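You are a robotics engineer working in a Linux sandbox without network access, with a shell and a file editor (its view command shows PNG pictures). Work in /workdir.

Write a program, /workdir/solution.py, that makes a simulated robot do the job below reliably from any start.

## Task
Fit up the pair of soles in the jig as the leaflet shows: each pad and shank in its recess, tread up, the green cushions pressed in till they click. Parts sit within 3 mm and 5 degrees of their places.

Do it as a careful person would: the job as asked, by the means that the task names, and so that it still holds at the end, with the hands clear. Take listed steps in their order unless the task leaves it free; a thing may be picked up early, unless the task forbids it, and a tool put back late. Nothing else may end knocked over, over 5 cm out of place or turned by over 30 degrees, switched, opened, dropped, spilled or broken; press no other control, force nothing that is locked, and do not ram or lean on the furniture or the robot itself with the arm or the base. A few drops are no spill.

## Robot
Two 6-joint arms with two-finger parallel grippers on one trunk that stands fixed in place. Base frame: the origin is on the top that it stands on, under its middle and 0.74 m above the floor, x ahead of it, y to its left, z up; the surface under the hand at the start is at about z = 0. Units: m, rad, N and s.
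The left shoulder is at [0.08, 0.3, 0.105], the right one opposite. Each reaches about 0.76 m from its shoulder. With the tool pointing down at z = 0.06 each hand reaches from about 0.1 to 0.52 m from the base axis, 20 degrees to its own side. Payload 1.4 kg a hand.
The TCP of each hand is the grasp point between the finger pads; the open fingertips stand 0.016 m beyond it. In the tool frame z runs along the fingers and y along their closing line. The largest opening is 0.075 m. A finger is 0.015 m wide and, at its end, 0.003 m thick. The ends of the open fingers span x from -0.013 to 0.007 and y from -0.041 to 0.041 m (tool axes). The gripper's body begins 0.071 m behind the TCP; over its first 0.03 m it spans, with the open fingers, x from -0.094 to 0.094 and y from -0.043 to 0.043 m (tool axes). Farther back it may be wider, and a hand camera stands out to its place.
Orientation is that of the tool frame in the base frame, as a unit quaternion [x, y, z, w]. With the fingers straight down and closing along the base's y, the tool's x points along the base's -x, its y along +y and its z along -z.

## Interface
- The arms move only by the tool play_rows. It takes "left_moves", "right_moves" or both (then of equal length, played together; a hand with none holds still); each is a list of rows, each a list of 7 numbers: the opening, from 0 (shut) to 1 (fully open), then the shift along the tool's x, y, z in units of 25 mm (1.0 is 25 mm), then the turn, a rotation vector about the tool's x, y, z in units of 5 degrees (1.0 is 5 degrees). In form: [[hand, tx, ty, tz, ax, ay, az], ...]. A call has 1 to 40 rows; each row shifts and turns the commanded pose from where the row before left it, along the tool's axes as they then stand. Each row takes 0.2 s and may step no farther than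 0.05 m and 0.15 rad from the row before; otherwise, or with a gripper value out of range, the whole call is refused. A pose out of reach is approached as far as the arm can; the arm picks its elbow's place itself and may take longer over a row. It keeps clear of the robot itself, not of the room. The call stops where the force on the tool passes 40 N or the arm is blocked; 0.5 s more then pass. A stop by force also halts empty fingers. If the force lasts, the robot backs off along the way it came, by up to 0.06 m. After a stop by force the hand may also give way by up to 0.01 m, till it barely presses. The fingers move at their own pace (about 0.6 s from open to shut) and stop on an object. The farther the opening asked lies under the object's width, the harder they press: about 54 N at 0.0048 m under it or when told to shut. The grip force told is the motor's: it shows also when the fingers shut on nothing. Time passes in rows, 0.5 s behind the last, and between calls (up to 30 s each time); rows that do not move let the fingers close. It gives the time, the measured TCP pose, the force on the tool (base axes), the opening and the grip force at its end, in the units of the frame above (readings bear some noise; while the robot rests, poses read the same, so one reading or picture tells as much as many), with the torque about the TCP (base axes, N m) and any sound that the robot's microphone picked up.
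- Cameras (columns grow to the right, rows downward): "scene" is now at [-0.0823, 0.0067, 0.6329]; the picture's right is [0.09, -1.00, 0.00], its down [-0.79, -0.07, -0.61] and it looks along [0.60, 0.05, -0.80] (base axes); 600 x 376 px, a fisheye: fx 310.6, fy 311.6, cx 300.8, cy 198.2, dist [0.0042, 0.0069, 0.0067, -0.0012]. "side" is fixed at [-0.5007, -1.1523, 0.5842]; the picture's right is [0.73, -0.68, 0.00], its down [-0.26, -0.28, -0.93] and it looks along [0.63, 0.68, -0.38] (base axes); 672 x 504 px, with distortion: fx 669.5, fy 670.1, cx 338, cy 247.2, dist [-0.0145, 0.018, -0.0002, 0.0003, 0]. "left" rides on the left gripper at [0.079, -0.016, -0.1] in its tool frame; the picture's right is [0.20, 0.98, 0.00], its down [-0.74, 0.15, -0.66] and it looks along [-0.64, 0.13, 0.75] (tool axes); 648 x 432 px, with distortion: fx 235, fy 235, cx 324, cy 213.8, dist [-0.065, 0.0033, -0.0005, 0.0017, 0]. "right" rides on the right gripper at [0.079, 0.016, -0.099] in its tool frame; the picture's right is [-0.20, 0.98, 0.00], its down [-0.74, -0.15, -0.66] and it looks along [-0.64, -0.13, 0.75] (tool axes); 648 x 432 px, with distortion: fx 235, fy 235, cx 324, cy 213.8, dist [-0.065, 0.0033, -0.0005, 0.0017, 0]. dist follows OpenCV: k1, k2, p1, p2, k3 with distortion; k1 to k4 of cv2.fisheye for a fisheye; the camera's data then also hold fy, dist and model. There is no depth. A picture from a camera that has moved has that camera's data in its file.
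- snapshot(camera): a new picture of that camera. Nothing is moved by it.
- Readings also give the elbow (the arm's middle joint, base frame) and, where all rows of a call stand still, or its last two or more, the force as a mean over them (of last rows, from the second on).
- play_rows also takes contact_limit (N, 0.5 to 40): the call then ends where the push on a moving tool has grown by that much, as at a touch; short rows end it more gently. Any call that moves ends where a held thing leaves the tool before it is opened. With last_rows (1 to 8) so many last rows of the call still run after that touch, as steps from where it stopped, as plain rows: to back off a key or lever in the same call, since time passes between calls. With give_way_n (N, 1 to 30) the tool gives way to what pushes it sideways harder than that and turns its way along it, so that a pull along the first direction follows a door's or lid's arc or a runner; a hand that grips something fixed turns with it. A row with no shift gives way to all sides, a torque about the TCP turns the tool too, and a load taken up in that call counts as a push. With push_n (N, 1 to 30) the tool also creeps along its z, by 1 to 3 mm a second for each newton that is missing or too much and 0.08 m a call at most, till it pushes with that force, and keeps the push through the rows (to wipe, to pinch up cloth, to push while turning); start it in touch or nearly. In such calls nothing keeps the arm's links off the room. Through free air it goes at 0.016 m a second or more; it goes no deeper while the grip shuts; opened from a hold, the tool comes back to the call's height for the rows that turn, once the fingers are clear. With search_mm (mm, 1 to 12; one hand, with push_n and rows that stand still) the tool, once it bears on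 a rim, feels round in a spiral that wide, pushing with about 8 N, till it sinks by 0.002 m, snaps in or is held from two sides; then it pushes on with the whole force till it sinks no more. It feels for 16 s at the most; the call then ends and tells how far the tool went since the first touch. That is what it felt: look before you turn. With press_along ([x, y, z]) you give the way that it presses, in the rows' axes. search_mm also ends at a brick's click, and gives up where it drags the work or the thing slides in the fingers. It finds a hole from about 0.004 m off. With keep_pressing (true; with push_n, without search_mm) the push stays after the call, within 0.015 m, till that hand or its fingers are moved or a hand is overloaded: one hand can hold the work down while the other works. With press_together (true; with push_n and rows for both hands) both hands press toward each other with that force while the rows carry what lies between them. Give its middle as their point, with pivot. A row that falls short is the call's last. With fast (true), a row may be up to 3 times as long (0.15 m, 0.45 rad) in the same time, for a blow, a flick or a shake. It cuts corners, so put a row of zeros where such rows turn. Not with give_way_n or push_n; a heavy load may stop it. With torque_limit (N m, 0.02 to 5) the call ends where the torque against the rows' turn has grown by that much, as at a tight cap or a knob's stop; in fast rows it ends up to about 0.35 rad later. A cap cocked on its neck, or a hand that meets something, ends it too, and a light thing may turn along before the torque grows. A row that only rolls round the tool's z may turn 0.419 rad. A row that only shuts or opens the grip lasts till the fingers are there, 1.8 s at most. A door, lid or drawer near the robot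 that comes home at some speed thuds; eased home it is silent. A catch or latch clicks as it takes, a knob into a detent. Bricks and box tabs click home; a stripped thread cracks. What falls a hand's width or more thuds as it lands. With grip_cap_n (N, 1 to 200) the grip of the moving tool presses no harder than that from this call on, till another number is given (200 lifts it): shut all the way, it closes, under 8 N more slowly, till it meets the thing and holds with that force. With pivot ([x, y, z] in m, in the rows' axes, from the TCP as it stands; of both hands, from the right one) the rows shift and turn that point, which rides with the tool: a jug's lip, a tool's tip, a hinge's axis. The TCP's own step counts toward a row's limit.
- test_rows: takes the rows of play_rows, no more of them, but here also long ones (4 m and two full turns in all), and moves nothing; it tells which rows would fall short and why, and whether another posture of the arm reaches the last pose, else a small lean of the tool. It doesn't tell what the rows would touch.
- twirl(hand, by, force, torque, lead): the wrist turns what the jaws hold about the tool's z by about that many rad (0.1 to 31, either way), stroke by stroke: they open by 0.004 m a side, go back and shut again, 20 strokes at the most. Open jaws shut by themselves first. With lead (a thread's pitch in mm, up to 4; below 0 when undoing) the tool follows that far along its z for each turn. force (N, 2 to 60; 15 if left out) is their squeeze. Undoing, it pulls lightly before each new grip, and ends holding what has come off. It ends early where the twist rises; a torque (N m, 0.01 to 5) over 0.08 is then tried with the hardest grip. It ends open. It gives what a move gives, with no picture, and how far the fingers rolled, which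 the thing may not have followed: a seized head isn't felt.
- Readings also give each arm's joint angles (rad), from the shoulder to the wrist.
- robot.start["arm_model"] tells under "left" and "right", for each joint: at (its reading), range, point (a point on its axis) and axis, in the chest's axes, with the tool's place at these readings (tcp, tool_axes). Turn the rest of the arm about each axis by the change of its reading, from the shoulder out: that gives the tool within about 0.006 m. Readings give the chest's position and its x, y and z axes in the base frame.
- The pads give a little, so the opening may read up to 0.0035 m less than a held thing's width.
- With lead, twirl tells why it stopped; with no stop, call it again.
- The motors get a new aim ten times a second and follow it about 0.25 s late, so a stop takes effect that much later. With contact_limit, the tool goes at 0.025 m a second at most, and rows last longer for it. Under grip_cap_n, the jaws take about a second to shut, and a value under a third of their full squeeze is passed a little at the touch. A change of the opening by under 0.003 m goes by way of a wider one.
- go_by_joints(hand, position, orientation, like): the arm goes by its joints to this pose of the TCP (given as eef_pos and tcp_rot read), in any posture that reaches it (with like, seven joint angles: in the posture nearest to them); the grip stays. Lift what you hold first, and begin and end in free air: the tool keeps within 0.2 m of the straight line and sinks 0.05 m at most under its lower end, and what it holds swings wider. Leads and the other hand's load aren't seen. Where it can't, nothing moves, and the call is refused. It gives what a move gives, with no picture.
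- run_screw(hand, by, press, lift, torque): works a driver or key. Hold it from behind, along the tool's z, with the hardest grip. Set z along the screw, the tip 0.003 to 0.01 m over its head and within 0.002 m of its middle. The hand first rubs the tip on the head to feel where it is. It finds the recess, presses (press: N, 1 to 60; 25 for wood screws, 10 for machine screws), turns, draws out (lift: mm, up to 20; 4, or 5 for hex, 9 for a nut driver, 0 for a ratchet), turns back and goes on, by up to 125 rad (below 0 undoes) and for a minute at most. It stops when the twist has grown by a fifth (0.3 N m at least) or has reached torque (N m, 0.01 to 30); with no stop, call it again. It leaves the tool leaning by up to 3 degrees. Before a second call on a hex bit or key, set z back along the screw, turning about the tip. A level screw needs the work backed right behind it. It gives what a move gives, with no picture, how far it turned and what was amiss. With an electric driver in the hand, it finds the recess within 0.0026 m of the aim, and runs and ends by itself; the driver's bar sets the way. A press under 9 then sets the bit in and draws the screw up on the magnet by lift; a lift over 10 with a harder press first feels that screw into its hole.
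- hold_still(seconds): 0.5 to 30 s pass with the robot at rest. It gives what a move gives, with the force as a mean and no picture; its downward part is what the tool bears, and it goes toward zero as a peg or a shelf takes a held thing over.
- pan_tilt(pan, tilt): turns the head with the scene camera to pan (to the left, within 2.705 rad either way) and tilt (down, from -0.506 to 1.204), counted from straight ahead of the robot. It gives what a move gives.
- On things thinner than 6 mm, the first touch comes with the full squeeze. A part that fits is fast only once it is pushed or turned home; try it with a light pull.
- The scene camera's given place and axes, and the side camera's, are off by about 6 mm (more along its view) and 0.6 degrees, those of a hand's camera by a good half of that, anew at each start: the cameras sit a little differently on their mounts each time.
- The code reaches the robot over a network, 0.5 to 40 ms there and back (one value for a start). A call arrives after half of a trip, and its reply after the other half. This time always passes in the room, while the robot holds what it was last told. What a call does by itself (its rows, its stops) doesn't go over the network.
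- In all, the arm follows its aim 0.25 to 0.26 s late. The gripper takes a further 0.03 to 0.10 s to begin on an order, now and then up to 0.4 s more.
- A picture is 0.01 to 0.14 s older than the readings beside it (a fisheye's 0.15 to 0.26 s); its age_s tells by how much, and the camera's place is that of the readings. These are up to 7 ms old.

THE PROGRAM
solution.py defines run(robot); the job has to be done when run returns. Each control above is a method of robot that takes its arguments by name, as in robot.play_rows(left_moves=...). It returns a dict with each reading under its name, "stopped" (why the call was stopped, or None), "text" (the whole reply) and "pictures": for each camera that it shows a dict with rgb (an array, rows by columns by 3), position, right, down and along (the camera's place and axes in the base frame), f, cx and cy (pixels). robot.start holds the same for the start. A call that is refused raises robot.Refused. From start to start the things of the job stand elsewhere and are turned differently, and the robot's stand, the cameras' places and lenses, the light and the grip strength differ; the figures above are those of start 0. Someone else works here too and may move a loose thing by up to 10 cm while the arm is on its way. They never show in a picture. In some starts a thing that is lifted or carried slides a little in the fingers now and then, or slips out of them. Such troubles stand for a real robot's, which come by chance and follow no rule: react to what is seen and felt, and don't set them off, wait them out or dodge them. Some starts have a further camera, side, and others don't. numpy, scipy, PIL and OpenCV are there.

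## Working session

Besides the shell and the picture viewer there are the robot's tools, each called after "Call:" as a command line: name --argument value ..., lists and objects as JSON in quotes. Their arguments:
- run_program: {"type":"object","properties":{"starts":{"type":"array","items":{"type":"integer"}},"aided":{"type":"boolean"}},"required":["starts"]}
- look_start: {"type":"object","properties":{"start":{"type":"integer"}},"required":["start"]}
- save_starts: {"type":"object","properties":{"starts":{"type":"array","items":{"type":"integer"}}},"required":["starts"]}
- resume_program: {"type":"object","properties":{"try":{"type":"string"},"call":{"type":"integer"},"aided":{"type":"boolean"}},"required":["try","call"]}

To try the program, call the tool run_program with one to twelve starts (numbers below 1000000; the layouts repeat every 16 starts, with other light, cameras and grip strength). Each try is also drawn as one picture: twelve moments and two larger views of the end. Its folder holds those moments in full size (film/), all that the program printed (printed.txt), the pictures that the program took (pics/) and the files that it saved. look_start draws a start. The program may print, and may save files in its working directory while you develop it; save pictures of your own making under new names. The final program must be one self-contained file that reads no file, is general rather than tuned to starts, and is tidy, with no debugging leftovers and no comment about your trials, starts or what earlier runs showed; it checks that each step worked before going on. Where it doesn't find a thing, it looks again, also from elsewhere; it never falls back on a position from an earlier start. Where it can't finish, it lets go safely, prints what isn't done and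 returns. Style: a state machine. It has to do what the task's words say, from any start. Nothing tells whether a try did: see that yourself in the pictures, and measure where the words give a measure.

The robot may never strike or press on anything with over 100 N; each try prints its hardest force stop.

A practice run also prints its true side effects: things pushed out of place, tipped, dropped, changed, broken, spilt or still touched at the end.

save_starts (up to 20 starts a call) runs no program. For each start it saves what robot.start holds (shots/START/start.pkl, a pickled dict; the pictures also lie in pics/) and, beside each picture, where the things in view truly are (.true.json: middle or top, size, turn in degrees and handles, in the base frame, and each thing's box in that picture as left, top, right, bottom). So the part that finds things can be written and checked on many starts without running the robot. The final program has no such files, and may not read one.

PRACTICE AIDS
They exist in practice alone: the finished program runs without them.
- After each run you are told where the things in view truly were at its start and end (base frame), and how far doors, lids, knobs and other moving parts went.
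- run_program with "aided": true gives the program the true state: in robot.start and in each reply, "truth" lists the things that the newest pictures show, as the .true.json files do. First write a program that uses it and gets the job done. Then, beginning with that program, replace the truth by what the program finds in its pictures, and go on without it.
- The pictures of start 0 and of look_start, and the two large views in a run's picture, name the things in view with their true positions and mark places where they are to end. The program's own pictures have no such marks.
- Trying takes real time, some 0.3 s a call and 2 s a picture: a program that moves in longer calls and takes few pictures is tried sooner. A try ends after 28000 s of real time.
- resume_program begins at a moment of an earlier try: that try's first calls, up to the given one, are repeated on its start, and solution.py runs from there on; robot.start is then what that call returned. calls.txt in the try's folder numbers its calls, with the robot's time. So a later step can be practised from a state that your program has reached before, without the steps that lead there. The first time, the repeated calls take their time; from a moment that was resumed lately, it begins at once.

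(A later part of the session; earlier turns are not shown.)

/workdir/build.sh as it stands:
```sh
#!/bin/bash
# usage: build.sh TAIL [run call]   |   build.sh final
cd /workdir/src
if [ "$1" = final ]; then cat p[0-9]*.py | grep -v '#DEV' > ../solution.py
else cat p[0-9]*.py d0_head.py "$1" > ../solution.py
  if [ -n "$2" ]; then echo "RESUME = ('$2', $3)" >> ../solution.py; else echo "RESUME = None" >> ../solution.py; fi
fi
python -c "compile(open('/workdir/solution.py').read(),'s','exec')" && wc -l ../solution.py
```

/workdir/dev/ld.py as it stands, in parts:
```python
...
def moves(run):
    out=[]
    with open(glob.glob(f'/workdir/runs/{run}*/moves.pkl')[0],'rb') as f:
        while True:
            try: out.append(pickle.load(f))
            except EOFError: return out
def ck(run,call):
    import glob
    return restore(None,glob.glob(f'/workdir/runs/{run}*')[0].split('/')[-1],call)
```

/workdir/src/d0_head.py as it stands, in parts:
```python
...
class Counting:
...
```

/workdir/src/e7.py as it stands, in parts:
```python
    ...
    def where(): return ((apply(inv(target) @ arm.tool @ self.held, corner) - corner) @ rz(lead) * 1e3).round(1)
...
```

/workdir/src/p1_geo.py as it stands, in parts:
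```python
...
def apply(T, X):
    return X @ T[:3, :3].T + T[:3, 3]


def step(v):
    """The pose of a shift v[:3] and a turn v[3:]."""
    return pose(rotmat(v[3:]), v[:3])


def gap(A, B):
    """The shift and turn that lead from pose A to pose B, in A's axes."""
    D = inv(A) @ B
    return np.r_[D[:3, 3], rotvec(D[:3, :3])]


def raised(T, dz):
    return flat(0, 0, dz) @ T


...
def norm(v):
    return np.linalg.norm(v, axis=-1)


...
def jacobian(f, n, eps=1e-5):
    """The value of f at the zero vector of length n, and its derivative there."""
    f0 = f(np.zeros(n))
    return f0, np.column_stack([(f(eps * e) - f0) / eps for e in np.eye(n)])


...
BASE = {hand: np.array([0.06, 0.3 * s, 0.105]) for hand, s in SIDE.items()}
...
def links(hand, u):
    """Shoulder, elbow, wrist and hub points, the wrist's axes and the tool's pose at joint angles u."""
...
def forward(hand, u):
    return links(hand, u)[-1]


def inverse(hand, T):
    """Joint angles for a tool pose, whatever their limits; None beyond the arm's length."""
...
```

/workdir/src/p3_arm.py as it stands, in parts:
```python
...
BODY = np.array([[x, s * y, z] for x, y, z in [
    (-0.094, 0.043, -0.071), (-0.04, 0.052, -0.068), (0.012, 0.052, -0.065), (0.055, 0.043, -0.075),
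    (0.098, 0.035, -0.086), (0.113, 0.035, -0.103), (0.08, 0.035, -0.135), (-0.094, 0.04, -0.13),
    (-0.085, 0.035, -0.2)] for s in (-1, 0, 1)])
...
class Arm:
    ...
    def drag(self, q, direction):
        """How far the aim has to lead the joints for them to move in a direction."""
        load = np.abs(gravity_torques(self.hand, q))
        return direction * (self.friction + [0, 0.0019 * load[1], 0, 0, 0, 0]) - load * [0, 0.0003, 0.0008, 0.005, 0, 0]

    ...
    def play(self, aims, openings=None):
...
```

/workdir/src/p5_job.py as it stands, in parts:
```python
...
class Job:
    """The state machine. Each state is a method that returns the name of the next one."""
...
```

```bash
cd /workdir/runs; grep -c "push right" 024_start41/log.txt; awk -F'[][]' '$2+0>1183' 024_start41/log.txt | cut -c1-200 | grep -v "pic \|settle\|CK \|match.* 0.0 " | head -150 | grep -v "match left toe"
```

```text
38
[1183.5]    pushed [5.7 5.6 4.7] ([0.52, -0.711, 0.006], 34.0, 0, [0.0, 0.011])
[1188.2] plan left toe pad None
[1188.2] push right [-0.0197  0.0734  0.    ] [-0.6459  1.0079  0.9966  0.4739 -0.1916 -1.3562] ([0.52, -0.711, 0.006], 34.0, 0, [0.0, 0.011])
[1201.0]    down [3.5 4.5 3.9] ([0.52, -0.711, 0.006], 34.0, 0, [0.0, 0.011])
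[1204.6]    pushed [5.6 6.7 5.2] ([0.519, -0.709, 0.006], 35.0, 0, [0.0, 0.011])
[1209.4] plan left toe pad None
[1209.4] push right [-0.0197  0.0734  0.    ] [-0.6442  1.001   1.0097  0.4678 -0.1918 -1.3559] ([0.519, -0.709, 0.006], 35.0, 0, [0.0, 0.011])
[1217.2]    down [3.1 5.8 5.5] ([0.519, -0.709, 0.006], 35.0, 0, [0.0, 0.011])
[1220.7]    pushed [6.3 7.5 4.6] ([0.52, -0.708, 0.006], 36.0, 0, [0.0, 0.011])
[1225.6] plan left toe pad None
[1225.6] push right [0.    0.076 0.   ] [-0.6561  0.9771  1.0546  0.4447 -0.1835 -1.3666] ([0.52, -0.708, 0.006], 36.0, 0, [0.0, 0.011])
[1234.0]    down [4.5 4.7 3.3] ([0.52, -0.708, 0.006], 36.0, 0, [0.0, 0.011])
[1237.5]    pushed [4.5 2.8 6.3] ([0.52, -0.707, 0.006], 36.0, 0, [0.0, 0.011])
[1242.7] plan left toe pad None
[1242.7] push right [0.    0.076 0.   ] [-0.6553  0.9721  1.0642  0.4403 -0.1836 -1.3665] ([0.52, -0.707, 0.006], 36.0, 0, [0.0, 0.011])
[1250.7]    down [2.6 4.6 4.5] ([0.52, -0.707, 0.006], 36.0, 0, [0.0, 0.011])
[1254.2]    pushed [5.6 6.2 5.9] ([0.52, -0.707, 0.006], 36.0, 0, [0.0, 0.011])
[1259.5] plan left toe pad None
[1259.5] push right [0.    0.076 0.   ] [-0.6553  0.9727  1.0629  0.4409 -0.1836 -1.3665] ([0.52, -0.707, 0.006], 36.0, 0, [0.0, 0.011])
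[1267.3]    down [3.9 3.8 6.9] ([0.52, -0.707, 0.006], 36.0, 0, [0.0, 0.011])
[1270.8]    pushed [6.9 6.4 5.8] ([0.52, -0.707, 0.006], 36.0, 0, [0.0, 0.011])
[1275.8] plan left toe pad None
[1275.8] push right [0.    0.076 0.   ] [-0.6553  0.9715  1.0652  0.4398 -0.1836 -1.3665] ([0.52, -0.707, 0.006], 36.0, 0, [0.0, 0.011])
[1284.8]    down [3.3 4.4 5.3] ([0.52, -0.707, 0.006], 36.0, 0, [0.0, 0.011])
[1288.3]    pushed [6.5 6.3 6.2] ([0.52, -0.707, 0.006], 36.0, 0, [0.0, 0.011])
[1293.5] plan left toe pad None
[1293.5] push right [0.    0.076 0.   ] [-0.6551  0.9708  1.0665  0.4392 -0.1836 -1.3665] ([0.52, -0.707, 0.006], 36.0, 0, [0.0, 0.011])
[1300.8]    down [3.4 5.2 4.8] ([0.52, -0.707, 0.006], 36.0, 0, [0.0, 0.011])
[1304.3]    pushed [5.9 7.3 5.7] ([0.52, -0.707, 0.006], 36.0, 0, [0.0, 0.011])
[1309.3] plan left toe pad None
[1309.3] push right [0.    0.076 0.   ] [-0.655   0.9725  1.0634  0.4407 -0.1836 -1.3665] ([0.52, -0.707, 0.006], 36.0, 0, [0.0, 0.011])
[1317.7]    down [4.5 4.9 4.6] ([0.52, -0.707, 0.006], 36.0, 0, [0.0, 0.011])
[1321.3]    pushed [5.8 7.5 5.8] ([0.52, -0.707, 0.006], 36.0, 0, [0.0, 0.011])
[1326.4] plan left toe pad None
[1326.4] push right [0.    0.076 0.   ] [-0.6543  0.972   1.0642  0.4403 -0.1836 -1.3665] ([0.52, -0.707, 0.006], 36.0, 0, [0.0, 0.011])
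[1334.5]    down [4.2 4.9 4.6] ([0.52, -0.707, 0.006], 36.0, 0, [0.0, 0.011])
[1338.0]    pushed [6.3 8.2 3.7] ([0.52, -0.705, 0.006], 36.0, 0, [0.0, 0.011])
[1343.1] plan left toe pad None
[1343.1] push right [0.    0.076 0.   ] [-0.6534  0.9657  1.076   0.4348 -0.1837 -1.3664] ([0.52, -0.705, 0.006], 36.0, 0, [0.0, 0.011])
[1351.8]    down [3.4 5.4 3.6] ([0.52, -0.705, 0.006], 36.0, 0, [0.0, 0.011])
[1355.3]    pushed [6.2 7.6 4.3] ([0.52, -0.704, 0.006], 37.0, 0, [0.0, 0.011])
[1360.5] plan left toe pad None
[1360.5] push right [0.    0.076 0.   ] [-0.8972  1.001   0.9995  0.4926  0.2248  1.2693] ([0.52, -0.704, 0.006], 37.0, 0, [0.0, 0.011])
[1373.0]    down [6.9 8.4 3.2] ([0.52, -0.704, 0.006], 37.0, 0, [0.0, 0.011])
[1376.3]    pushed [7.5 7.3 5.1] ([0.52, -0.699, 0.006], 39.0, 0, [0.0, 0.011])
[1381.0] plan left toe pad None
[1381.0] push right [0.    0.076 0.   ] [-0.8906  0.9827  1.0342  0.4766  0.2258  1.2681] ([0.52, -0.699, 0.006], 39.0, 0, [0.0, 0.011])
[1389.8]    down [4.3 5.7 3.7] ([0.52, -0.699, 0.006], 39.0, 0, [0.0, 0.011])
[1393.3]    pushed [6.5 6.7 5.1] ([0.52, -0.695, 0.006], 42.0, 0, [0.0, 0.011])
[1397.9] plan left toe pad None
[1397.9] push right [-0.0197  0.0734  0.    ] [-0.8711  0.9839  1.033   0.4741  0.2171  1.2799] ([0.52, -0.695, 0.006], 42.0, 0, [0.0, 0.011])
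[1406.6]    down [3.8 5.8 2.4] ([0.52, -0.695, 0.006], 42.0, 0, [0.0, 0.011])
[1410.1]    pushed [6.4 7.5 4.8] ([0.519, -0.69, 0.006], 45.0, 0, [0.0, 0.011])
[1414.7] plan left toe pad None
[1414.7] push right [-0.0197  0.0734  0.    ] [-0.8676  0.9635  1.0713  0.4566  0.2183  1.2785] ([0.519, -0.69, 0.006], 45.0, 0, [0.0, 0.011])
[1423.7]    down [3.1 4.9 3.8] ([0.519, -0.69, 0.006], 45.0, 0, [0.0, 0.011])
[1427.2]    pushed [5.8 7.3 4.5] ([0.519, -0.686, 0.006], 49.0, 0, [0.0, 0.011])
[1431.8] plan left toe pad None
[1431.8] push right [0.    0.076 0.   ] [-0.8819  0.9474  1.1003  0.4474  0.2302  1.2625] ([0.519, -0.686, 0.006], 49.0, 0, [0.0, 0.011])
[1441.3]    down [4.4 5.8 3.4] ([0.519, -0.686, 0.006], 49.0, 0, [0.0, 0.011])
[1444.8]    pushed [6.6 7.4 4.7] ([0.52, -0.681, 0.006], 52.0, 0, [0.0, 0.011])
[1449.6] plan left toe pad None
[1449.6] push right [-0.0197  0.0734  0.    ] [-0.8597  0.9399  1.1154  0.4367  0.22    1.2765] ([0.52, -0.681, 0.006], 52.0, 0, [0.0, 0.011])
[1458.2]    down [4.3 5.6 2.9] ([0.52, -0.681, 0.006], 52.0, 0, [0.0, 0.011])
[1461.8]    pushed [5.8 6.7 4.3] ([0.52, -0.678, 0.006], 54.0, 0, [0.0, 0.011])
[1466.5] plan left toe pad None
[1466.5] push right [-0.0197  0.0734  0.    ] [-0.8555  0.9328  1.1286  0.4309  0.2209  1.2754] ([0.52, -0.678, 0.006], 54.0, 0, [0.0, 0.011])
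[1475.4]    down [5.  4.8 4.6] ([0.52, -0.678, 0.006], 54.0, 0, [0.0, 0.011])
[1478.9]    pushed [6.2 6.4 2.8] ([0.52, -0.676, 0.006], 57.0, 0, [0.0, 0.011])
[1483.6] plan left toe pad None
[1483.6] push right [-0.0197  0.0734  0.    ] [-0.8535  0.9289  1.136   0.4275  0.2212  1.2751] ([0.52, -0.676, 0.006], 57.0, 0, [0.0, 0.011])
[1492.9]    down [4.7 4.4 3.6] ([0.52, -0.676, 0.006], 57.0, 0, [0.0, 0.011])
[1496.4]    pushed [5.4 7.2 3.5] ([0.52, -0.672, 0.006], 62.0, 0, [0.0, 0.011])
[1501.1] plan left toe pad None
[1501.1] push right [-0.038   0.0658  0.    ] [-0.7834  1.052   0.7924  0.8655  0.0314  1.703 ] ([0.52, -0.672, 0.006], 62.0, 0, [0.0, 0.011])
[1510.6]    down [3.4 3.3 4.2] ([0.52, -0.672, 0.006], 62.0, 0, [0.0, 0.011])
[1514.3]    pushed [4.8 6.8 2.4] ([0.518, -0.67, 0.006], 61.0, 0, [0.0, 0.011])
[1519.5] plan left toe pad None
[1519.5] push right [-0.0197  0.0734  0.    ] [-0.7701  1.0237  0.8305  0.8557 -0.0601  1.6634] ([0.518, -0.67, 0.006], 61.0, 0, [0.0, 0.011])
[1529.1]    down [4.9 5.6 5.1] ([0.518, -0.67, 0.006], 61.0, 0, [0.0, 0.011])
[1532.6]    pushed [5.2 6.6 2.8] ([0.518, -0.667, 0.006], 63.0, 0, [0.0, 0.011])
[1538.0] plan left toe pad None
[1538.0] push right [-0.038   0.0658  0.    ] [-0.7522  1.0158  0.8458  0.8492 -0.0664  1.6772] ([0.518, -0.667, 0.006], 63.0, 0, [0.0, 0.011])
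[1546.8]    down [3.9 4.6 2.3] ([0.518, -0.667, 0.006], 63.0, 0, [0.0, 0.011])
[1550.9]    pushed [6.7 4.9 3.4] ([0.516, -0.663, 0.006], 64.0, 0, [0.0, 0.011])
[1556.2] plan left toe pad None
[1556.2] push right [-0.038   0.0658  0.    ] [-0.7497  0.9902  0.8939  0.8267 -0.0659  1.6764] ([0.516, -0.663, 0.006], 64.0, 0, [0.0, 0.011])
[1565.3]    down [2.8 5.7 2.2] ([0.516, -0.663, 0.006], 64.0, 0, [0.0, 0.011])
[1568.9]    pushed [6.3 5.9 3.1] ([0.513, -0.659, 0.006], 65.0, 0, [0.0, 0.011])
[1574.1] plan left toe pad None
[1574.1] push right [-0.038   0.0658  0.    ] [-0.7477  0.962   0.9464  0.8024 -0.0655  1.6756] ([0.513, -0.659, 0.006], 65.0, 0, [0.0, 0.011])
[1583.0]    down [3.8 4.4 5.2] ([0.513, -0.659, 0.006], 65.0, 0, [0.0, 0.011])
[1586.6]    pushed [6.2 6.3 2.8] ([0.512, -0.656, 0.006], 67.0, 0, [0.0, 0.011])
[1591.5] plan left toe pad None
[1591.5] push right [-0.038   0.0658  0.    ] [-0.6142  0.9477  0.9919  0.7705 -0.0333 -1.7561] ([0.512, -0.656, 0.006], 67.0, 0, [0.0, 0.011])
[1604.0]    down [4.4 5.4 3.5] ([0.512, -0.656, 0.006], 67.0, 0, [0.0, 0.011])
[1607.5]    pushed [6.8 6.4 2.1] ([0.51, -0.652, 0.006], 70.0, 0, [0.0, 0.011])
[1612.5] plan left toe pad None
[1612.5] push right [-0.0537  0.0537  0.    ] [-0.724   0.9351  0.9964  0.7802 -0.0707  1.6874] ([0.51, -0.652, 0.006], 70.0, 0, [0.0, 0.011])
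[1625.0]    down [5.2 4.7 4.2] ([0.51, -0.652, 0.006], 70.0, 0, [0.0, 0.011])
```

```bash
cd /workdir/dev; cat > t_sync.py <<'EOF'
from ld import *
run=sys.argv[1]; hand=sys.argv[2]
M=[m for m in moves(run) if m[0]==hand]
job,_=ck(run,sorted(int(f.split('/')[-1][:-4]) for f in glob.glob(f'/workdir/runs/{run}*/ck/*.pkl'))[5]); arm=job.arms[hand]
rows=[]
for n,(h,tag,u0,aim0,aims,cnt,u,F) in enumerate(M):
    last=aims[-1]; prev=aims[-2] if len(aims)>1 else aim0
    d=np.sign(last-prev); big=np.abs(u-u0)>0.05
    r=(last-u)-arm.drag(u,d); r=np.where(big&(np.abs(last-prev)>1e-4),r,np.nan)
    rows.append(r)
rows=np.array(rows)
import warnings; warnings.simplefilter('ignore')
k=int(sys.argv[3]) if len(sys.argv)>3 else 25
for i in range(0,len(rows),k): print(i,M[i][1].ljust(10),(np.nanmedian(rows[i:i+k],0)*1e3).round(1),(np.nanstd(rows[i:i+k],0)*1e3).round(1))
EOF
python t_sync.py 024_start41 right 30 | head -20; echo; python t_sync.py 024_start42 right 30;  grep -h "take over\|   now" ../runs/02[34]_start{24,41,42}/log.txt | head -12
```

```text
0 locate     [-0.4 -0.6 -1.3  1.4 -1.6  1.2] [3.7 3.5 4.1 2.9 3.2 5.3]
30 pick       [-0.1 -0.1 -0.9  2.8  1.5 -0.4] [1.3 4.9 3.8 4.1 4.  3.6]
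60 pick       [-2.7  1.6  7.1 -4.7 -1.4 -2.1] [ 2.   5.4  7.4 10.5 15.   1.8]
90 set_down   [-3.  -1.4  2.8 -2.7  1.  -3.8] [ 1.3  3.   6.7 12.4 13.2  3.6]
120 place      [-3.6 -1.4  9.7 -7.2  3.9 -1.9] [ 2.7  1.4  6.6  5.4 23.1  4.6]
150 place      [-4.6 -2.9 12.9 -8.8  2.4 -2.9] [ 2.5  4.6  8.5  8.8 13.6  3. ]
180 pick       [-4.8 -1.3 12.7 -9.3 -0.5 -2. ] [ 3.   3.1  6.3 14.  25.9  3.1]
210 place      [ -4.5  -5.9  17.8 -13.1  -4.6  -2.8] [ 3.8  1.9  4.6  9.7 10.9  1.4]
240 pick       [ -6.4  -7.5  20.2 -12.    5.5   2.7] [ 2.6  9.   7.9 21.4 17.8  4.5]
270 pick       [ -7.1  -5.2  17.6 -10.6   1.7  -0.4] [ 3.3  5.2 19.9  5.   0.   2.7]
300 place      [-10.4  -0.1  13.4  -3.3   4.5  -3.2] [ 1.3  4.2  8.6 12.2  3.8  3.2]
330 fetch      [-9.2  6.6  7.6 -6.3  5.3 -1. ] [2.1 3.4 6.2 5.3 3.8 4. ]
360 fetch      [-9.9 11.5 -4.4 -0.6  1.5 -5.8] [1.2 3.5 6.5 5.8 3.1 2.5]
390 fetch      [-9.5  9.6  5.1 -3.6  2.  -3.7] [1.4 2.9 4.9 4.4 3.  2.7]
420 find       [-9.9 13.2 -6.6  6.3  2.4 -4.3] [2.4 3.5 9.1 7.4 2.9 2.1]
450 fetch      [-11.5  16.2 -18.1  16.5   3.7  -4.8] [2.  3.8 7.  5.8 4.1 3.9]
480 fetch      [-13.4  14.8 -17.1  16.8   8.3  -5.5] [2.  3.9 6.4 6.  4.2 4.1]
510 find       [-13.9  12.5 -18.6  15.3   9.8  -6.9] [ 1.4  6.3 12.8  7.5  2.6  3.7]
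540 fetch      [-14.1   5.1  -6.3  11.5  11.3  -7.5] [1.5 4.3 7.6 5.8 3.8 3.9]
570 fetch      [-14.2   0.8   3.4   6.5   4.4  -7.4] [ 6.5 11.2 16.1  8.7 12.4  3.4]

0 locate     [ 0.1 -2.7  4.1  0.5  3.8  0.9] [2.2 2.9 4.8 6.  4.5 3.2]
30 pick       [ 0.4 -1.3  3.2 -3.8 -2.   1.6] [2.1 4.5 6.6 4.9 5.6 3.8]
60 find       [ 1.1 -0.3 -1.8 -1.2  1.7  1.9] [ 4.8  3.4  8.2  4.6 14.5  9.7]
90 set_down   [ 0.7 -5.   4.9 -3.8  0.8  0.6] [ 5.3  7.4  6.1  7.7 20.5  9.3]
120 pick       [ 0.5  3.4 -2.3  1.6 -1.5  2.5] [ 2.4  2.5  3.3  4.1 14.9  2.6]
150 pick       [-2.2  3.1 -5.   4.5  0.1 -1.6] [ 5.9  4.7  8.8 16.5 14.8  2.9]
180 pick       [ -1.1   3.5 -12.    9.8   0.   -1.3] [ 2.8  3.   5.7  9.3 17.7  4.1]
210 set_down   [-1.  -1.4 -4.2  5.6  0.1 -2.4] [ 2.4  2.   7.1  5.5 12.9  5.1]
240 place      [  6.3   1.  -11.2  11.   17.9   1.9] [ 0.   0.   5.8  4.  15.   0. ]
[ 516.5] take over [ 1.3459  0.7402  1.098   0.9039  0.4297 -0.794 ] [ 1.3459  0.7433  0.9936  1.0052  0.4297 -0.794 ]
[ 517.2]    now [-0.0007 -0.0016  0.0216 -0.0369 -0.0002 -0.0001]
[ 550.0] take over [ 1.3523  0.5739  1.3441  0.6271  0.3626 -0.492 ] [ 1.3523  0.5675  1.2548  0.7228  0.3626 -0.492 ]
[ 550.8]    now [ 0.0004  0.0045  0.023  -0.0389  0.0001 -0.    ]
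[ 930.0] take over [ 1.3458  0.7404  1.0927  0.9074  0.4297 -0.7941] [ 1.3458  0.7442  0.987   1.0093  0.4297 -0.7941]
[ 930.8]    now [-0.0007 -0.0013  0.0168 -0.0349 -0.0001  0.0021]
[ 964.8] take over [ 1.347   0.7581  1.0873  0.9077  0.4257 -0.7941] [ 1.347   0.7602  0.9845  1.0083  0.4257 -0.7941]
[ 965.6]    now [-0.0017 -0.0034  0.0243 -0.0395 -0.0001 -0.002 ]
[ 998.6] take over [ 1.3524  0.5779  1.3211  0.6462  0.3626 -0.492 ] [ 1.3524  0.5735  1.2288  0.7429  0.3626 -0.492 ]
[ 999.4]    now [-0.0017  0.0026  0.0242 -0.04    0.0001 -0.002 ]
[1032.9] take over [ 1.3453  0.7404  1.0836  0.9114  0.4307 -0.7979] [ 1.3453  0.7455  0.9756  1.0143  0.4307 -0.7979]
[1033.7]    now [-0.002  -0.002   0.0188 -0.0357  0.0019 -0.0001]
```

```bash
cd /workdir/dev; cat > t_sync2.py <<'EOF'
from ld import *
import warnings; warnings.simplefilter('ignore')
def data(run,hand):
    M=[m for m in moves(run) if m[0]==hand]
    job,_=ck(run,sorted(int(f.split('/')[-1][:-4]) for f in glob.glob(f'/workdir/runs/{run}*/ck/*.pkl'))[5]); arm=job.arms[hand]
    out=[]
    for n,(h,tag,u0,aim0,aims,cnt,u,F) in enumerate(M):
        last=aims[-1]; prev=aims[-2] if len(aims)>1 else aim0
        d=np.sign(last-prev); big=(np.abs(u-u0)>0.05)&(np.abs(last-prev)>1e-4)
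        r=(last-u)-arm.drag(u,d)
        T=forward(hand,last)
        J=jacobian(lambda v: inverse(hand,step(v)@T),6)[1] if inverse(hand,raised(T,0.002)) is not None and last[2]>0.6 else None
        if J is not None and tag!='place': out.append((n,tag,r,big,J))
    return out
for run in sys.argv[2:]:
  for hand in sys.argv[1].split(','):
    D=data(run,hand); print(run,hand)
    for i in range(0,len(D),45):
        S=D[i:i+45]; A=np.vstack([J[b] for n,t,r,b,J in S]); y=np.concatenate([r[b] for n,t,r,b,J in S])
        if len(y)<20: continue
        x=np.linalg.lstsq(A,y,rcond=None)[0]; print('  ',S[0][0],S[0][1].ljust(10),len(y),(x*1e3).round(1),'rms %.1f -> %.1f'%(1e3*y.std(),1e3*(y-A@x).std()))
EOF
python t_sync2.py right 024_start41 024_start42 024_start36 023_start28 024_start39
```

```text
024_start41 right
   0 locate     148 [ 0.1  0.   0.3  0.4 -0.2  0.6] rms 4.0 -> 3.8
   61 pick       90 [-0.1 -0.6 -1.3 -0.6 -0.8 -1.4] rms 6.2 -> 4.5
   139 pick       101 [ 0.3  1.3 -1.9  1.9  0.8 -5.2] rms 11.7 -> 4.7
   233 pick       74 [ 3.   0.8 -3.6  0.6 -5.3 -8.3] rms 12.6 -> 5.4
   314 find       152 [-0.2  0.5  1.6  6.7  3.4 -5.8] rms 8.6 -> 5.2
   359 fetch      142 [ 0.2 -0.6  1.8  5.2  7.5 -6.3] rms 7.7 -> 4.8
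   404 fetch      143 [-0.6 -0.8  4.3  6.6 12.2 -5.8] rms 9.4 -> 6.2
   449 fetch      159 [-0.4  0.   9.2 13.8 10.9 -7. ] rms 14.4 -> 4.4
   494 fetch      151 [-1.6 -1.9  8.2 12.5  5.8 -3.9] rms 17.4 -> 4.8
   539 find       124 [-4.2 -2.1  7.9 11.2  6.7 -2.3] rms 10.8 -> 5.8
   596 find       129 [-0.9 -1.2  5.5  8.5  1.2 -6.3] rms 13.9 -> 4.1
024_start42 right
   0 locate     160 [ 0.5  1.2 -0.1  2.2 -1.7 -0.9] rms 4.8 -> 4.2
   53 pick       100 [ 0.6  1.5 -1.9 -0.4 -4.  -1.2] rms 7.4 -> 5.2
   118 recover    107 [ 1.5 -0.2  0.  -1.4 -1.1 -0.5] rms 6.0 -> 4.4
   199 find       74 [ 0.6 -0.9  0.8 -0.8 -2.   1.9] rms 9.3 -> 5.1
024_start36 right
   0 locate     146 [-0.4 -0.3  0.6  0.8 -1.6  1.9] rms 4.7 -> 4.4
   70 set_down   94 [-0.6  1.6  4.4  4.7  0.7  0.2] rms 7.3 -> 4.0
   151 pick       82 [-1.2  0.9  5.6  4.7  1.6  1.3] rms 14.2 -> 7.3
   240 fetch      114 [-1.7  0.7  5.   3.4  0.1  3. ] rms 10.3 -> 6.5
   315 set_down   54 [-3.6 -1.3  4.5  2.2  1.   3.8] rms 9.3 -> 4.6
023_start28 right
   0 locate     171 [-0.  -0.   0.2 -1.8 -0.3  0.5] rms 6.3 -> 5.8
   71 fetch      106 [ 2.1  1.8  1.4 -1.2  1.6 -5.1] rms 7.6 -> 5.9
   125 pick       71 [ 1.9  2.   3.4  1.3  2.9 -5.6] rms 13.1 -> 4.0
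   209 find       38 [ 4.3  1.1  1.8 -4.6 -2.  -6.6] rms 21.7 -> 4.3
   265 pick       89 [ 4.5  0.7  2.5 -5.7  1.8 -7.1] rms 19.5 -> 5.0
   361 pick       174 [ 4.5  1.9  7.  -0.1  5.7 -7.7] rms 28.3 -> 6.7
   406 find       175 [ 4.4  1.8  7.8  0.9  8.1 -7.8] rms 31.3 -> 6.0
   451 find       122 [ 4.8  1.4  7.   0.2  6.1 -8.2] rms 31.2 -> 5.2
   496 pick       31 [ 7.3  2.2  7.3  4.5  0.3 -8.4] rms 23.1 -> 5.6
024_start39 right
   0 locate     161 [ 0.5  0.3 -1.  -0.6 -1.7 -0.2] rms 4.8 -> 4.3
   80 find       89 [ 1.1  0.8 -0.7  2.1  0.8 -3. ] rms 5.1 -> 3.5
   161 pick       88 [ 1.1  0.8 -1.3  0.8  1.8 -2.7] rms 6.6 -> 4.9
   237 pick       83 [ 2.1  0.6 -0.4  0.5  5.4 -3.9] rms 6.3 -> 4.5
```

```bash
cd /workdir/runs/023_start28; ls; head -c 1500 calls.txt; echo; wc calls.txt; sed -n 100,104p calls.txt | cut -c1-400
```

```text
calls.txt
ck
film
film.png
kept.pkl
log.txt
moves.pkl
pics
printed.txt
solution.py
1 3.6 s play_rows
2 7.2 s play_rows
3 8.3 s pan_tilt
4 9.4 s hold_still
5 9.4 s snapshot
6 21.4 s play_rows
7 21.4 s snapshot
8 25.1 s play_rows
9 25.1 s snapshot
10 28.5 s play_rows
11 28.5 s snapshot
12 33.2 s play_rows
13 33.2 s snapshot
14 38.5 s play_rows
15 38.5 s snapshot
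16 44.0 s play_rows
17 44.1 s snapshot
18 49.1 s play_rows
19 49.1 s snapshot
20 53.6 s play_rows
21 53.7 s snapshot
22 58.0 s play_rows
23 58.1 s snapshot
24 63.4 s play_rows
25 63.5 s snapshot
26 67.8 s play_rows
27 67.9 s snapshot
28 69.6 s play_rows
29 69.7 s snapshot
30 76.4 s play_rows
31 78.3 s play_rows
32 83.6 s play_rows
33 83.6 s snapshot
34 86.8 s play_rows
35 86.9 s snapshot
36 89.7 s play_rows
37 89.7 s snapshot
38 93.1 s play_rows
39 93.1 s snapshot
40 97.5 s play_rows
41 97.5 s snapshot
42 101.9 s play_rows
43 101.9 s snapshot
44 108.8 s play_rows
45 108.8 s snapshot
46 114.4 s play_rows
47 114.5 s snapshot
48 118.4 s play_rows
49 118.4 s snapshot
50 125.4 s play_rows
51 125.4 s snapshot
52 129.6 s play_rows
53 129.6 s snapshot
54 131.8 s play_rows
55 131.8 s snapshot
56 139.9 s play_rows
57 141.9 s play_rows
58 142.9 s pan_tilt
59 143.9 s hold_still
60 144.0 s snapshot
61 147.3 s pan_tilt
62 148.4 s hold_still
63 148.4 s snapshot
64 153.4 s pan_tilt
65 154.5 s hold_still
66 154.5 s snapshot
67 156.6 s pan_tilt
68 157.6 s hold_still
69 157.6 s snapshot
70 162.6 s play_rows
71 162.7 s snapshot
72 167.9 s play_rows
73 169.0 s play_rows
74 169.1 s snapshot
75 170.7 s play_rows
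76 172.2 s 
  858  3432 18818 calls.txt
100 208.4 s play_rows
101 210.6 s play_rows
102 211.9 s play_rows
103 212.0 s snapshot
104 212.1 s snapshot
```

```bash
cd /workdir/src; cat > e10.py <<'EOF'
def run(robot):
    robot = Counting(robot); job = Job(robot); arm = job.arms["right"]; rnd = np.random.default_rng(1)
    q0 = np.array([0.0, 0.3, 1.5, 1.2, 0.1, 0.2])
    arm.play([arm.aim + (q0 - arm.aim) * k / 4 for k in range(1, 5)])
    def measure(tag):
        arm.play([q0 - 0.05, q0 - 0.05, q0 - 0.02, q0, q0]); T = forward("right", arm.u)
        if not hasattr(arm, "T0"): arm.T0 = T
        print(tag, (gap(arm.T0, T) * 1e3).round(2))
    measure("a"); measure("b")
    for name, v in (("x .004", 0.004), ("x .0004", 0.0004)):
        for k in range(3 if v > 0.001 else 8):
            robot.play_rows(right_moves=[[1, v, 0, 0, 0, 0, 0]] * 39 + [[1, -39 * v, 0, 0, 0, 0, 0]])
        measure(name)
    for k in range(6):
        arm.play([q0 + rnd.normal(0, 0.03, 6) for _ in range(36)] + [q0])
    measure("many rows")
    for k in range(80):
        arm.play([q0 + rnd.normal(0, 0.02, 6)])
    measure("many calls")
    print(robot.test_rows(right_moves=[[1, 40, 0, 0, 0, 0, 0]])["text"])
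EOF
cd ..; ./build.sh e10.py
```

```text
2092 ../solution.py
```

Call:
run_program --starts '[0]' --aided true

```text
start 0: the program ran to its end; ended at 220 s after 109 calls; force stops 0; side effects: none; picture: runs/025_start0/film.png
truly, at the start (base frame, m): right midsole middle [0.369, 0.136, 0.012], turned -177.0 degrees; heel pad middle [0.179, -0.332, 0.006], turned -90.0 degrees; shank middle [0.523, 0.164, 0.005], turned 130.0 degrees; right outer pad middle [0.334, -0.609, 0.006], turned -73.0 degrees; right inner pad middle [0.228, 0.125, 0.006], turned 170.0 degrees; right toe pad middle [0.115, 0.182, 0.006], turned 68.0 degrees; left midsole middle [0.389, -0.371, 0.012], turned -97.0 degrees; heel pad middle [0.41, 0.355, 0.006], turned -52.0 degrees; shank middle [0.274, -0.677, 0.005], turned -118.0 degrees; left outer pad middle [0.537, 0.033, 0.006], turned 100.0 degrees; left inner pad middle [0.586, -0.507, 0.006], turned -89.0 degrees; left toe pad middle [0.43, -0.593, 0.006], turned -52.0 degrees; heel cushion middle [0.527, 0.288, 0.005], turned -132.0 degrees; heel cushion middle [0.315, -0.535, 0.005], turned 5.0 degrees; leaflet middle [0.658, -0.227, 0.133], turned -90.0 degrees
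truly, at the end (base frame, m): right midsole middle [0.369, 0.136, 0.012], turned -177.0 degrees; heel pad middle [0.179, -0.332, 0.006], turned -90.0 degrees; shank middle [0.523, 0.164, 0.005], turned 130.0 degrees; right outer pad middle [0.334, -0.609, 0.006], turned -73.0 degrees; right inner pad middle [0.228, 0.125, 0.006], turned 170.0 degrees; right toe pad middle [0.115, 0.182, 0.006], turned 68.0 degrees; left midsole middle [0.389, -0.371, 0.012], turned -97.0 degrees; heel pad middle [0.41, 0.355, 0.006], turned -52.0 degrees; shank middle [0.274, -0.677, 0.005], turned -118.0 degrees; left outer pad middle [0.537, 0.033, 0.006], turned 100.0 degrees; left inner pad middle [0.586, -0.507, 0.006], turned -89.0 degrees; left toe pad middle [0.43, -0.593, 0.006], turned -52.0 degrees; heel cushion middle [0.527, 0.288, 0.005], turned -132.0 degrees; heel cushion middle [0.315, -0.535, 0.005], turned 5.0 degrees; leaflet middle [0.658, -0.227, 0.133], turned -90.0 degrees
a [0. 0. 0. 0. 0. 0.]
b [ 0.88 -1.75 -1.65  0.32 -0.86  4.04]
x .004 [-0.1  -0.1  -2.87  3.72 -4.23  0.99]
x .0004 [-3.67 -1.45 -0.22  0.61 -1.87  2.57]
many rows [-2.33  0.28 -1.56  3.6  -1.45 -1.  ]
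many calls [-2.8  -1.87 -1.02  1.27  1.86  1.66]
right hand would fall short: row 1 (row 1: the arm would meet the robot's body; short by 0.735 m and 0.0 rad; no clear posture reaches the last pose from here)
```

```bash
cd /workdir/src; cat > e10.py <<'EOF'
def run(robot):
    robot = Counting(robot); job = Job(robot); arm = job.arms["right"]; rnd = np.random.default_rng(1)
    q0 = np.array([0.0, 0.3, 1.5, 1.2, 0.1, 0.2])
    arm.play([arm.aim + (q0 - arm.aim) * k / 4 for k in range(1, 5)])
    def probe():
        out = []
        for row in ([1, -30, 0, 0, 0, 0, 0], [1, 0, -40, 0, 0, 0, 0], [1, 0, 0, -30, 0, 0, 0]):
            t = robot.test_rows(right_moves=[row])["text"]; out.append(t[t.index("short by"):][:32])
        return out
    def measure(tag):
        us = []
        for s in (1, -1, 1, -1):
            arm.play([q0 + s * 0.05, q0 + s * 0.02, q0]); us.append(arm.u)
        print(tag, (gap(forward("right", q0), forward("right", np.mean(us, 0))) * 1e3).round(2), probe())
    def sync():
        T = forward("right", q0)
        r = robot.go_by_joints(hand="right", position=T[:3, 3].tolist(), like=arm.reply["right_joint angles"], orientation=Rotation.from_matrix(T[:3, :3]).as_quat().tolist())
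    measure("a"); sync(); measure("b")
    for name, v, w in (("x .0004", 0.00049, 0.00049), ("x .0014", 0.00149, 0.00149)):
        for k in range(15):
            robot.play_rows(right_moves=[[1, v, 0, 0, 0, 0, w]] * 39 + [[1, -39 * v, 0, 0, 0, 0, -39 * w]])
        measure(name); sync()
    measure("c")
    for k in range(12):
        a = q0 + np.array([-0.7, 0.3, -0.3, 0, 0.2, 1.0]); b = q0 + np.array([-0.3, -0.3, 0.4, 0, -0.3, -0.9])
        arm.play([a, b, q0])
    measure("loops"); sync()
    for k in range(12):
        arm.play([a]); arm.play([b]); arm.play([q0])
    measure("loops in calls"); sync()
    measure("d")
EOF
cd ..; ./build.sh e10.py
```

```text
2103 ../solution.py
```

Call:
run_program --starts '[0]' --aided true

```text
start 0: the program ran to its end; ended at 493 s after 140 calls; force stops 0; side effects: none; picture: runs/026_start0/film.png
truly, at the start (base frame, m): right midsole middle [0.369, 0.136, 0.012], turned -177.0 degrees; heel pad middle [0.179, -0.332, 0.006], turned -90.0 degrees; shank middle [0.523, 0.164, 0.005], turned 130.0 degrees; right outer pad middle [0.334, -0.609, 0.006], turned -73.0 degrees; right inner pad middle [0.228, 0.125, 0.006], turned 170.0 degrees; right toe pad middle [0.115, 0.182, 0.006], turned 68.0 degrees; left midsole middle [0.389, -0.371, 0.012], turned -97.0 degrees; heel pad middle [0.41, 0.355, 0.006], turned -52.0 degrees; shank middle [0.274, -0.677, 0.005], turned -118.0 degrees; left outer pad middle [0.537, 0.033, 0.006], turned 100.0 degrees; left inner pad middle [0.586, -0.507, 0.006], turned -89.0 degrees; left toe pad middle [0.43, -0.593, 0.006], turned -52.0 degrees; heel cushion middle [0.527, 0.288, 0.005], turned -132.0 degrees; heel cushion middle [0.315, -0.535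, 0.005], turned 5.0 degrees; leaflet middle [0.658, -0.227, 0.133], turned -90.0 degrees
truly, at the end (base frame, m): right midsole middle [0.369, 0.136, 0.012], turned -177.0 degrees; heel pad middle [0.179, -0.332, 0.006], turned -90.0 degrees; shank middle [0.523, 0.164, 0.005], turned 130.0 degrees; right outer pad middle [0.334, -0.609, 0.006], turned -73.0 degrees; right inner pad middle [0.228, 0.125, 0.006], turned 170.0 degrees; right toe pad middle [0.115, 0.182, 0.006], turned 68.0 degrees; left midsole middle [0.389, -0.371, 0.012], turned -97.0 degrees; heel pad middle [0.41, 0.355, 0.006], turned -52.0 degrees; shank middle [0.274, -0.677, 0.005], turned -118.0 degrees; left outer pad middle [0.537, 0.033, 0.006], turned 100.0 degrees; left inner pad middle [0.586, -0.507, 0.006], turned -89.0 degrees; left toe pad middle [0.43, -0.593, 0.006], turned -52.0 degrees; heel cushion middle [0.527, 0.288, 0.005], turned -132.0 degrees; heel cushion middle [0.315, -0.535, 0.005], turned 5.0 degrees; leaflet middle [0.658, -0.227, 0.133], turned -90.0 degrees
a [ 0.86 -0.1   1.7   1.41  5.35  0.47] ['short by 0.651 m and 0.0 rad; no', 'short by 0.602 m and 0.0 rad; no', 'short by 0.669 m and 0.0 rad; no']
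b [ 1.58 -1.01  1.09  1.19  5.76  0.39] ['short by 0.649 m and 0.0 rad; no', 'short by 0.601 m and 0.0 rad; no', 'short by 0.667 m and 0.0 rad; no']
x .0004 [ -7.21  -0.04   0.32   1.22   1.34 -26.  ] ['short by 0.657 m and 0.0 rad; no', 'short by 0.621 m and 0.0 rad; no', 'short by 0.671 m and 0.0 rad; no']
x .0014 [-22.66  -0.25   0.84   2.     3.36  25.96] ['short by 0.671 m and 0.0 rad; no', 'short by 0.617 m and 0.0 rad; no', 'short by 0.68 m and 0.0 rad; no ']
c [0.89 0.23 0.53 2.17 3.37 0.18] ['short by 0.65 m and 0.0 rad; no ', 'short by 0.601 m and 0.0 rad; no', 'short by 0.668 m and 0.0 rad; no']
loops [ 4.13 -3.71  1.69  8.98 -1.3  -2.02] ['short by 0.643 m and 0.0 rad; no', 'short by 0.6 m and 0.0 rad; no c', 'short by 0.664 m and 0.0 rad; no']
loops in calls [ 3.7  -3.02  1.98  8.51  1.84 -1.14] ['short by 0.646 m and 0.0 rad; no', 'short by 0.6 m and 0.0 rad; no c', 'short by 0.666 m and 0.0 rad; no']
d [ 1.68 -0.    0.8   2.93  5.27 -1.08] ['short by 0.65 m and 0.0 rad; no ', 'short by 0.601 m and 0.0 rad; no', 'short by 0.668 m and 0.0 rad; no']
```

```bash
cd /workdir/dev; cat > t_body.py <<'EOF'
from ld import *
for q in ([1.3459,0.7402,1.098,0.9039,0.4297,-0.794],[1.3523,0.5739,1.3441,0.6271,0.3626,-0.492],[1.3758,0.4857,1.7371,0.2709,0.457,-0.52],[-0.8547,-0.3703,2.4654,1.114,-0.0959,-0.911],[-1.2718,-0.5852,2.3972,1.2845,0.2221,-1.3001]):
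    s,e,w,h,ax,T=links('right',np.array(q))
    print('elbow',e.round(3),'wrist',w.round(3),'hub',h.round(3),'tcp',T[:3,3].round(3))
    X=apply(T,BODY); print('   body min x',X[np.argmin(X[:,0])].round(3),BODY[np.argmin(X[:,0])],' nearest base',[ (norm(X[:,:2]-b[:2]).min().round(3),X[np.argmin(norm(X[:,:2]-b[:2]))].round(3)) for b in BASE.values()])
EOF
python t_body.py; ls ../runs/024_start40/film | head -20; ls ../start0/pics
```

```text
elbow [ 0.104 -0.107  0.3  ] wrist [0.16  0.139 0.293] hub [0.167 0.167 0.225] tcp [0.135 0.211 0.062]
   body min x [0.076 0.216 0.172] [-0.094  0.043 -0.071]  nearest base [(np.float64(0.077), array([0.11 , 0.242, 0.172])), (np.float64(0.395), array([0.199, 0.069, 0.086]))]
elbow [ 0.095 -0.141  0.327] wrist [0.15  0.104 0.3  ] hub [0.159 0.145 0.239] tcp [0.133 0.211 0.082]
   body min x [0.082 0.221 0.196] [-0.094  0.043 -0.071]  nearest base [(np.float64(0.082), array([0.082, 0.221, 0.196])), (np.float64(0.37), array([0.158, 0.057, 0.09 ]))]
elbow [ 0.088 -0.159  0.338] wrist [0.133 0.067 0.237] hub [0.141 0.111 0.178] tcp [0.101 0.186 0.029]
   body min x [0.055 0.182 0.145] [-0.094  0.043 -0.071]  nearest base [(np.float64(0.104), array([0.093, 0.202, 0.145])), (np.float64(0.344), array([0.141, 0.034, 0.024]))]
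elbow [ 0.01  -0.243  0.351] wrist [ 0.169 -0.426  0.28 ] hub [ 0.166 -0.422  0.207] tcp [ 0.103 -0.427  0.047]
   body min x [ 0.001 -0.397  0.162] [ 0.113  0.035 -0.103]  nearest base [(np.float64(0.675), array([ 0.096, -0.375,  0.112])), (np.float64(0.083), array([ 0.096, -0.375,  0.112]))]
elbow [ 0.023 -0.18   0.325] wrist [ 0.097 -0.421  0.325] hub [ 0.098 -0.424  0.251] tcp [ 0.093 -0.422  0.079]
   body min x [-0.042 -0.392  0.155] [ 0.113  0.035 -0.103]  nearest base [(np.float64(0.671), array([ 0.064, -0.371,  0.14 ])), (np.float64(0.072), array([ 0.064, -0.371,  0.14 ]))]
00_0s.png
01_29s.png
02_60s.png
03_94s.png
04_128s.png
05_161s.png
06_196s.png
07_253s.png
08_316s.png
09_392s.png
10_488s.png
11_587s.png
000_left.json
000_left.png
000_right.json
000_right.png
000_scene.json
000_scene.png
000_side.json
000_side.png
```

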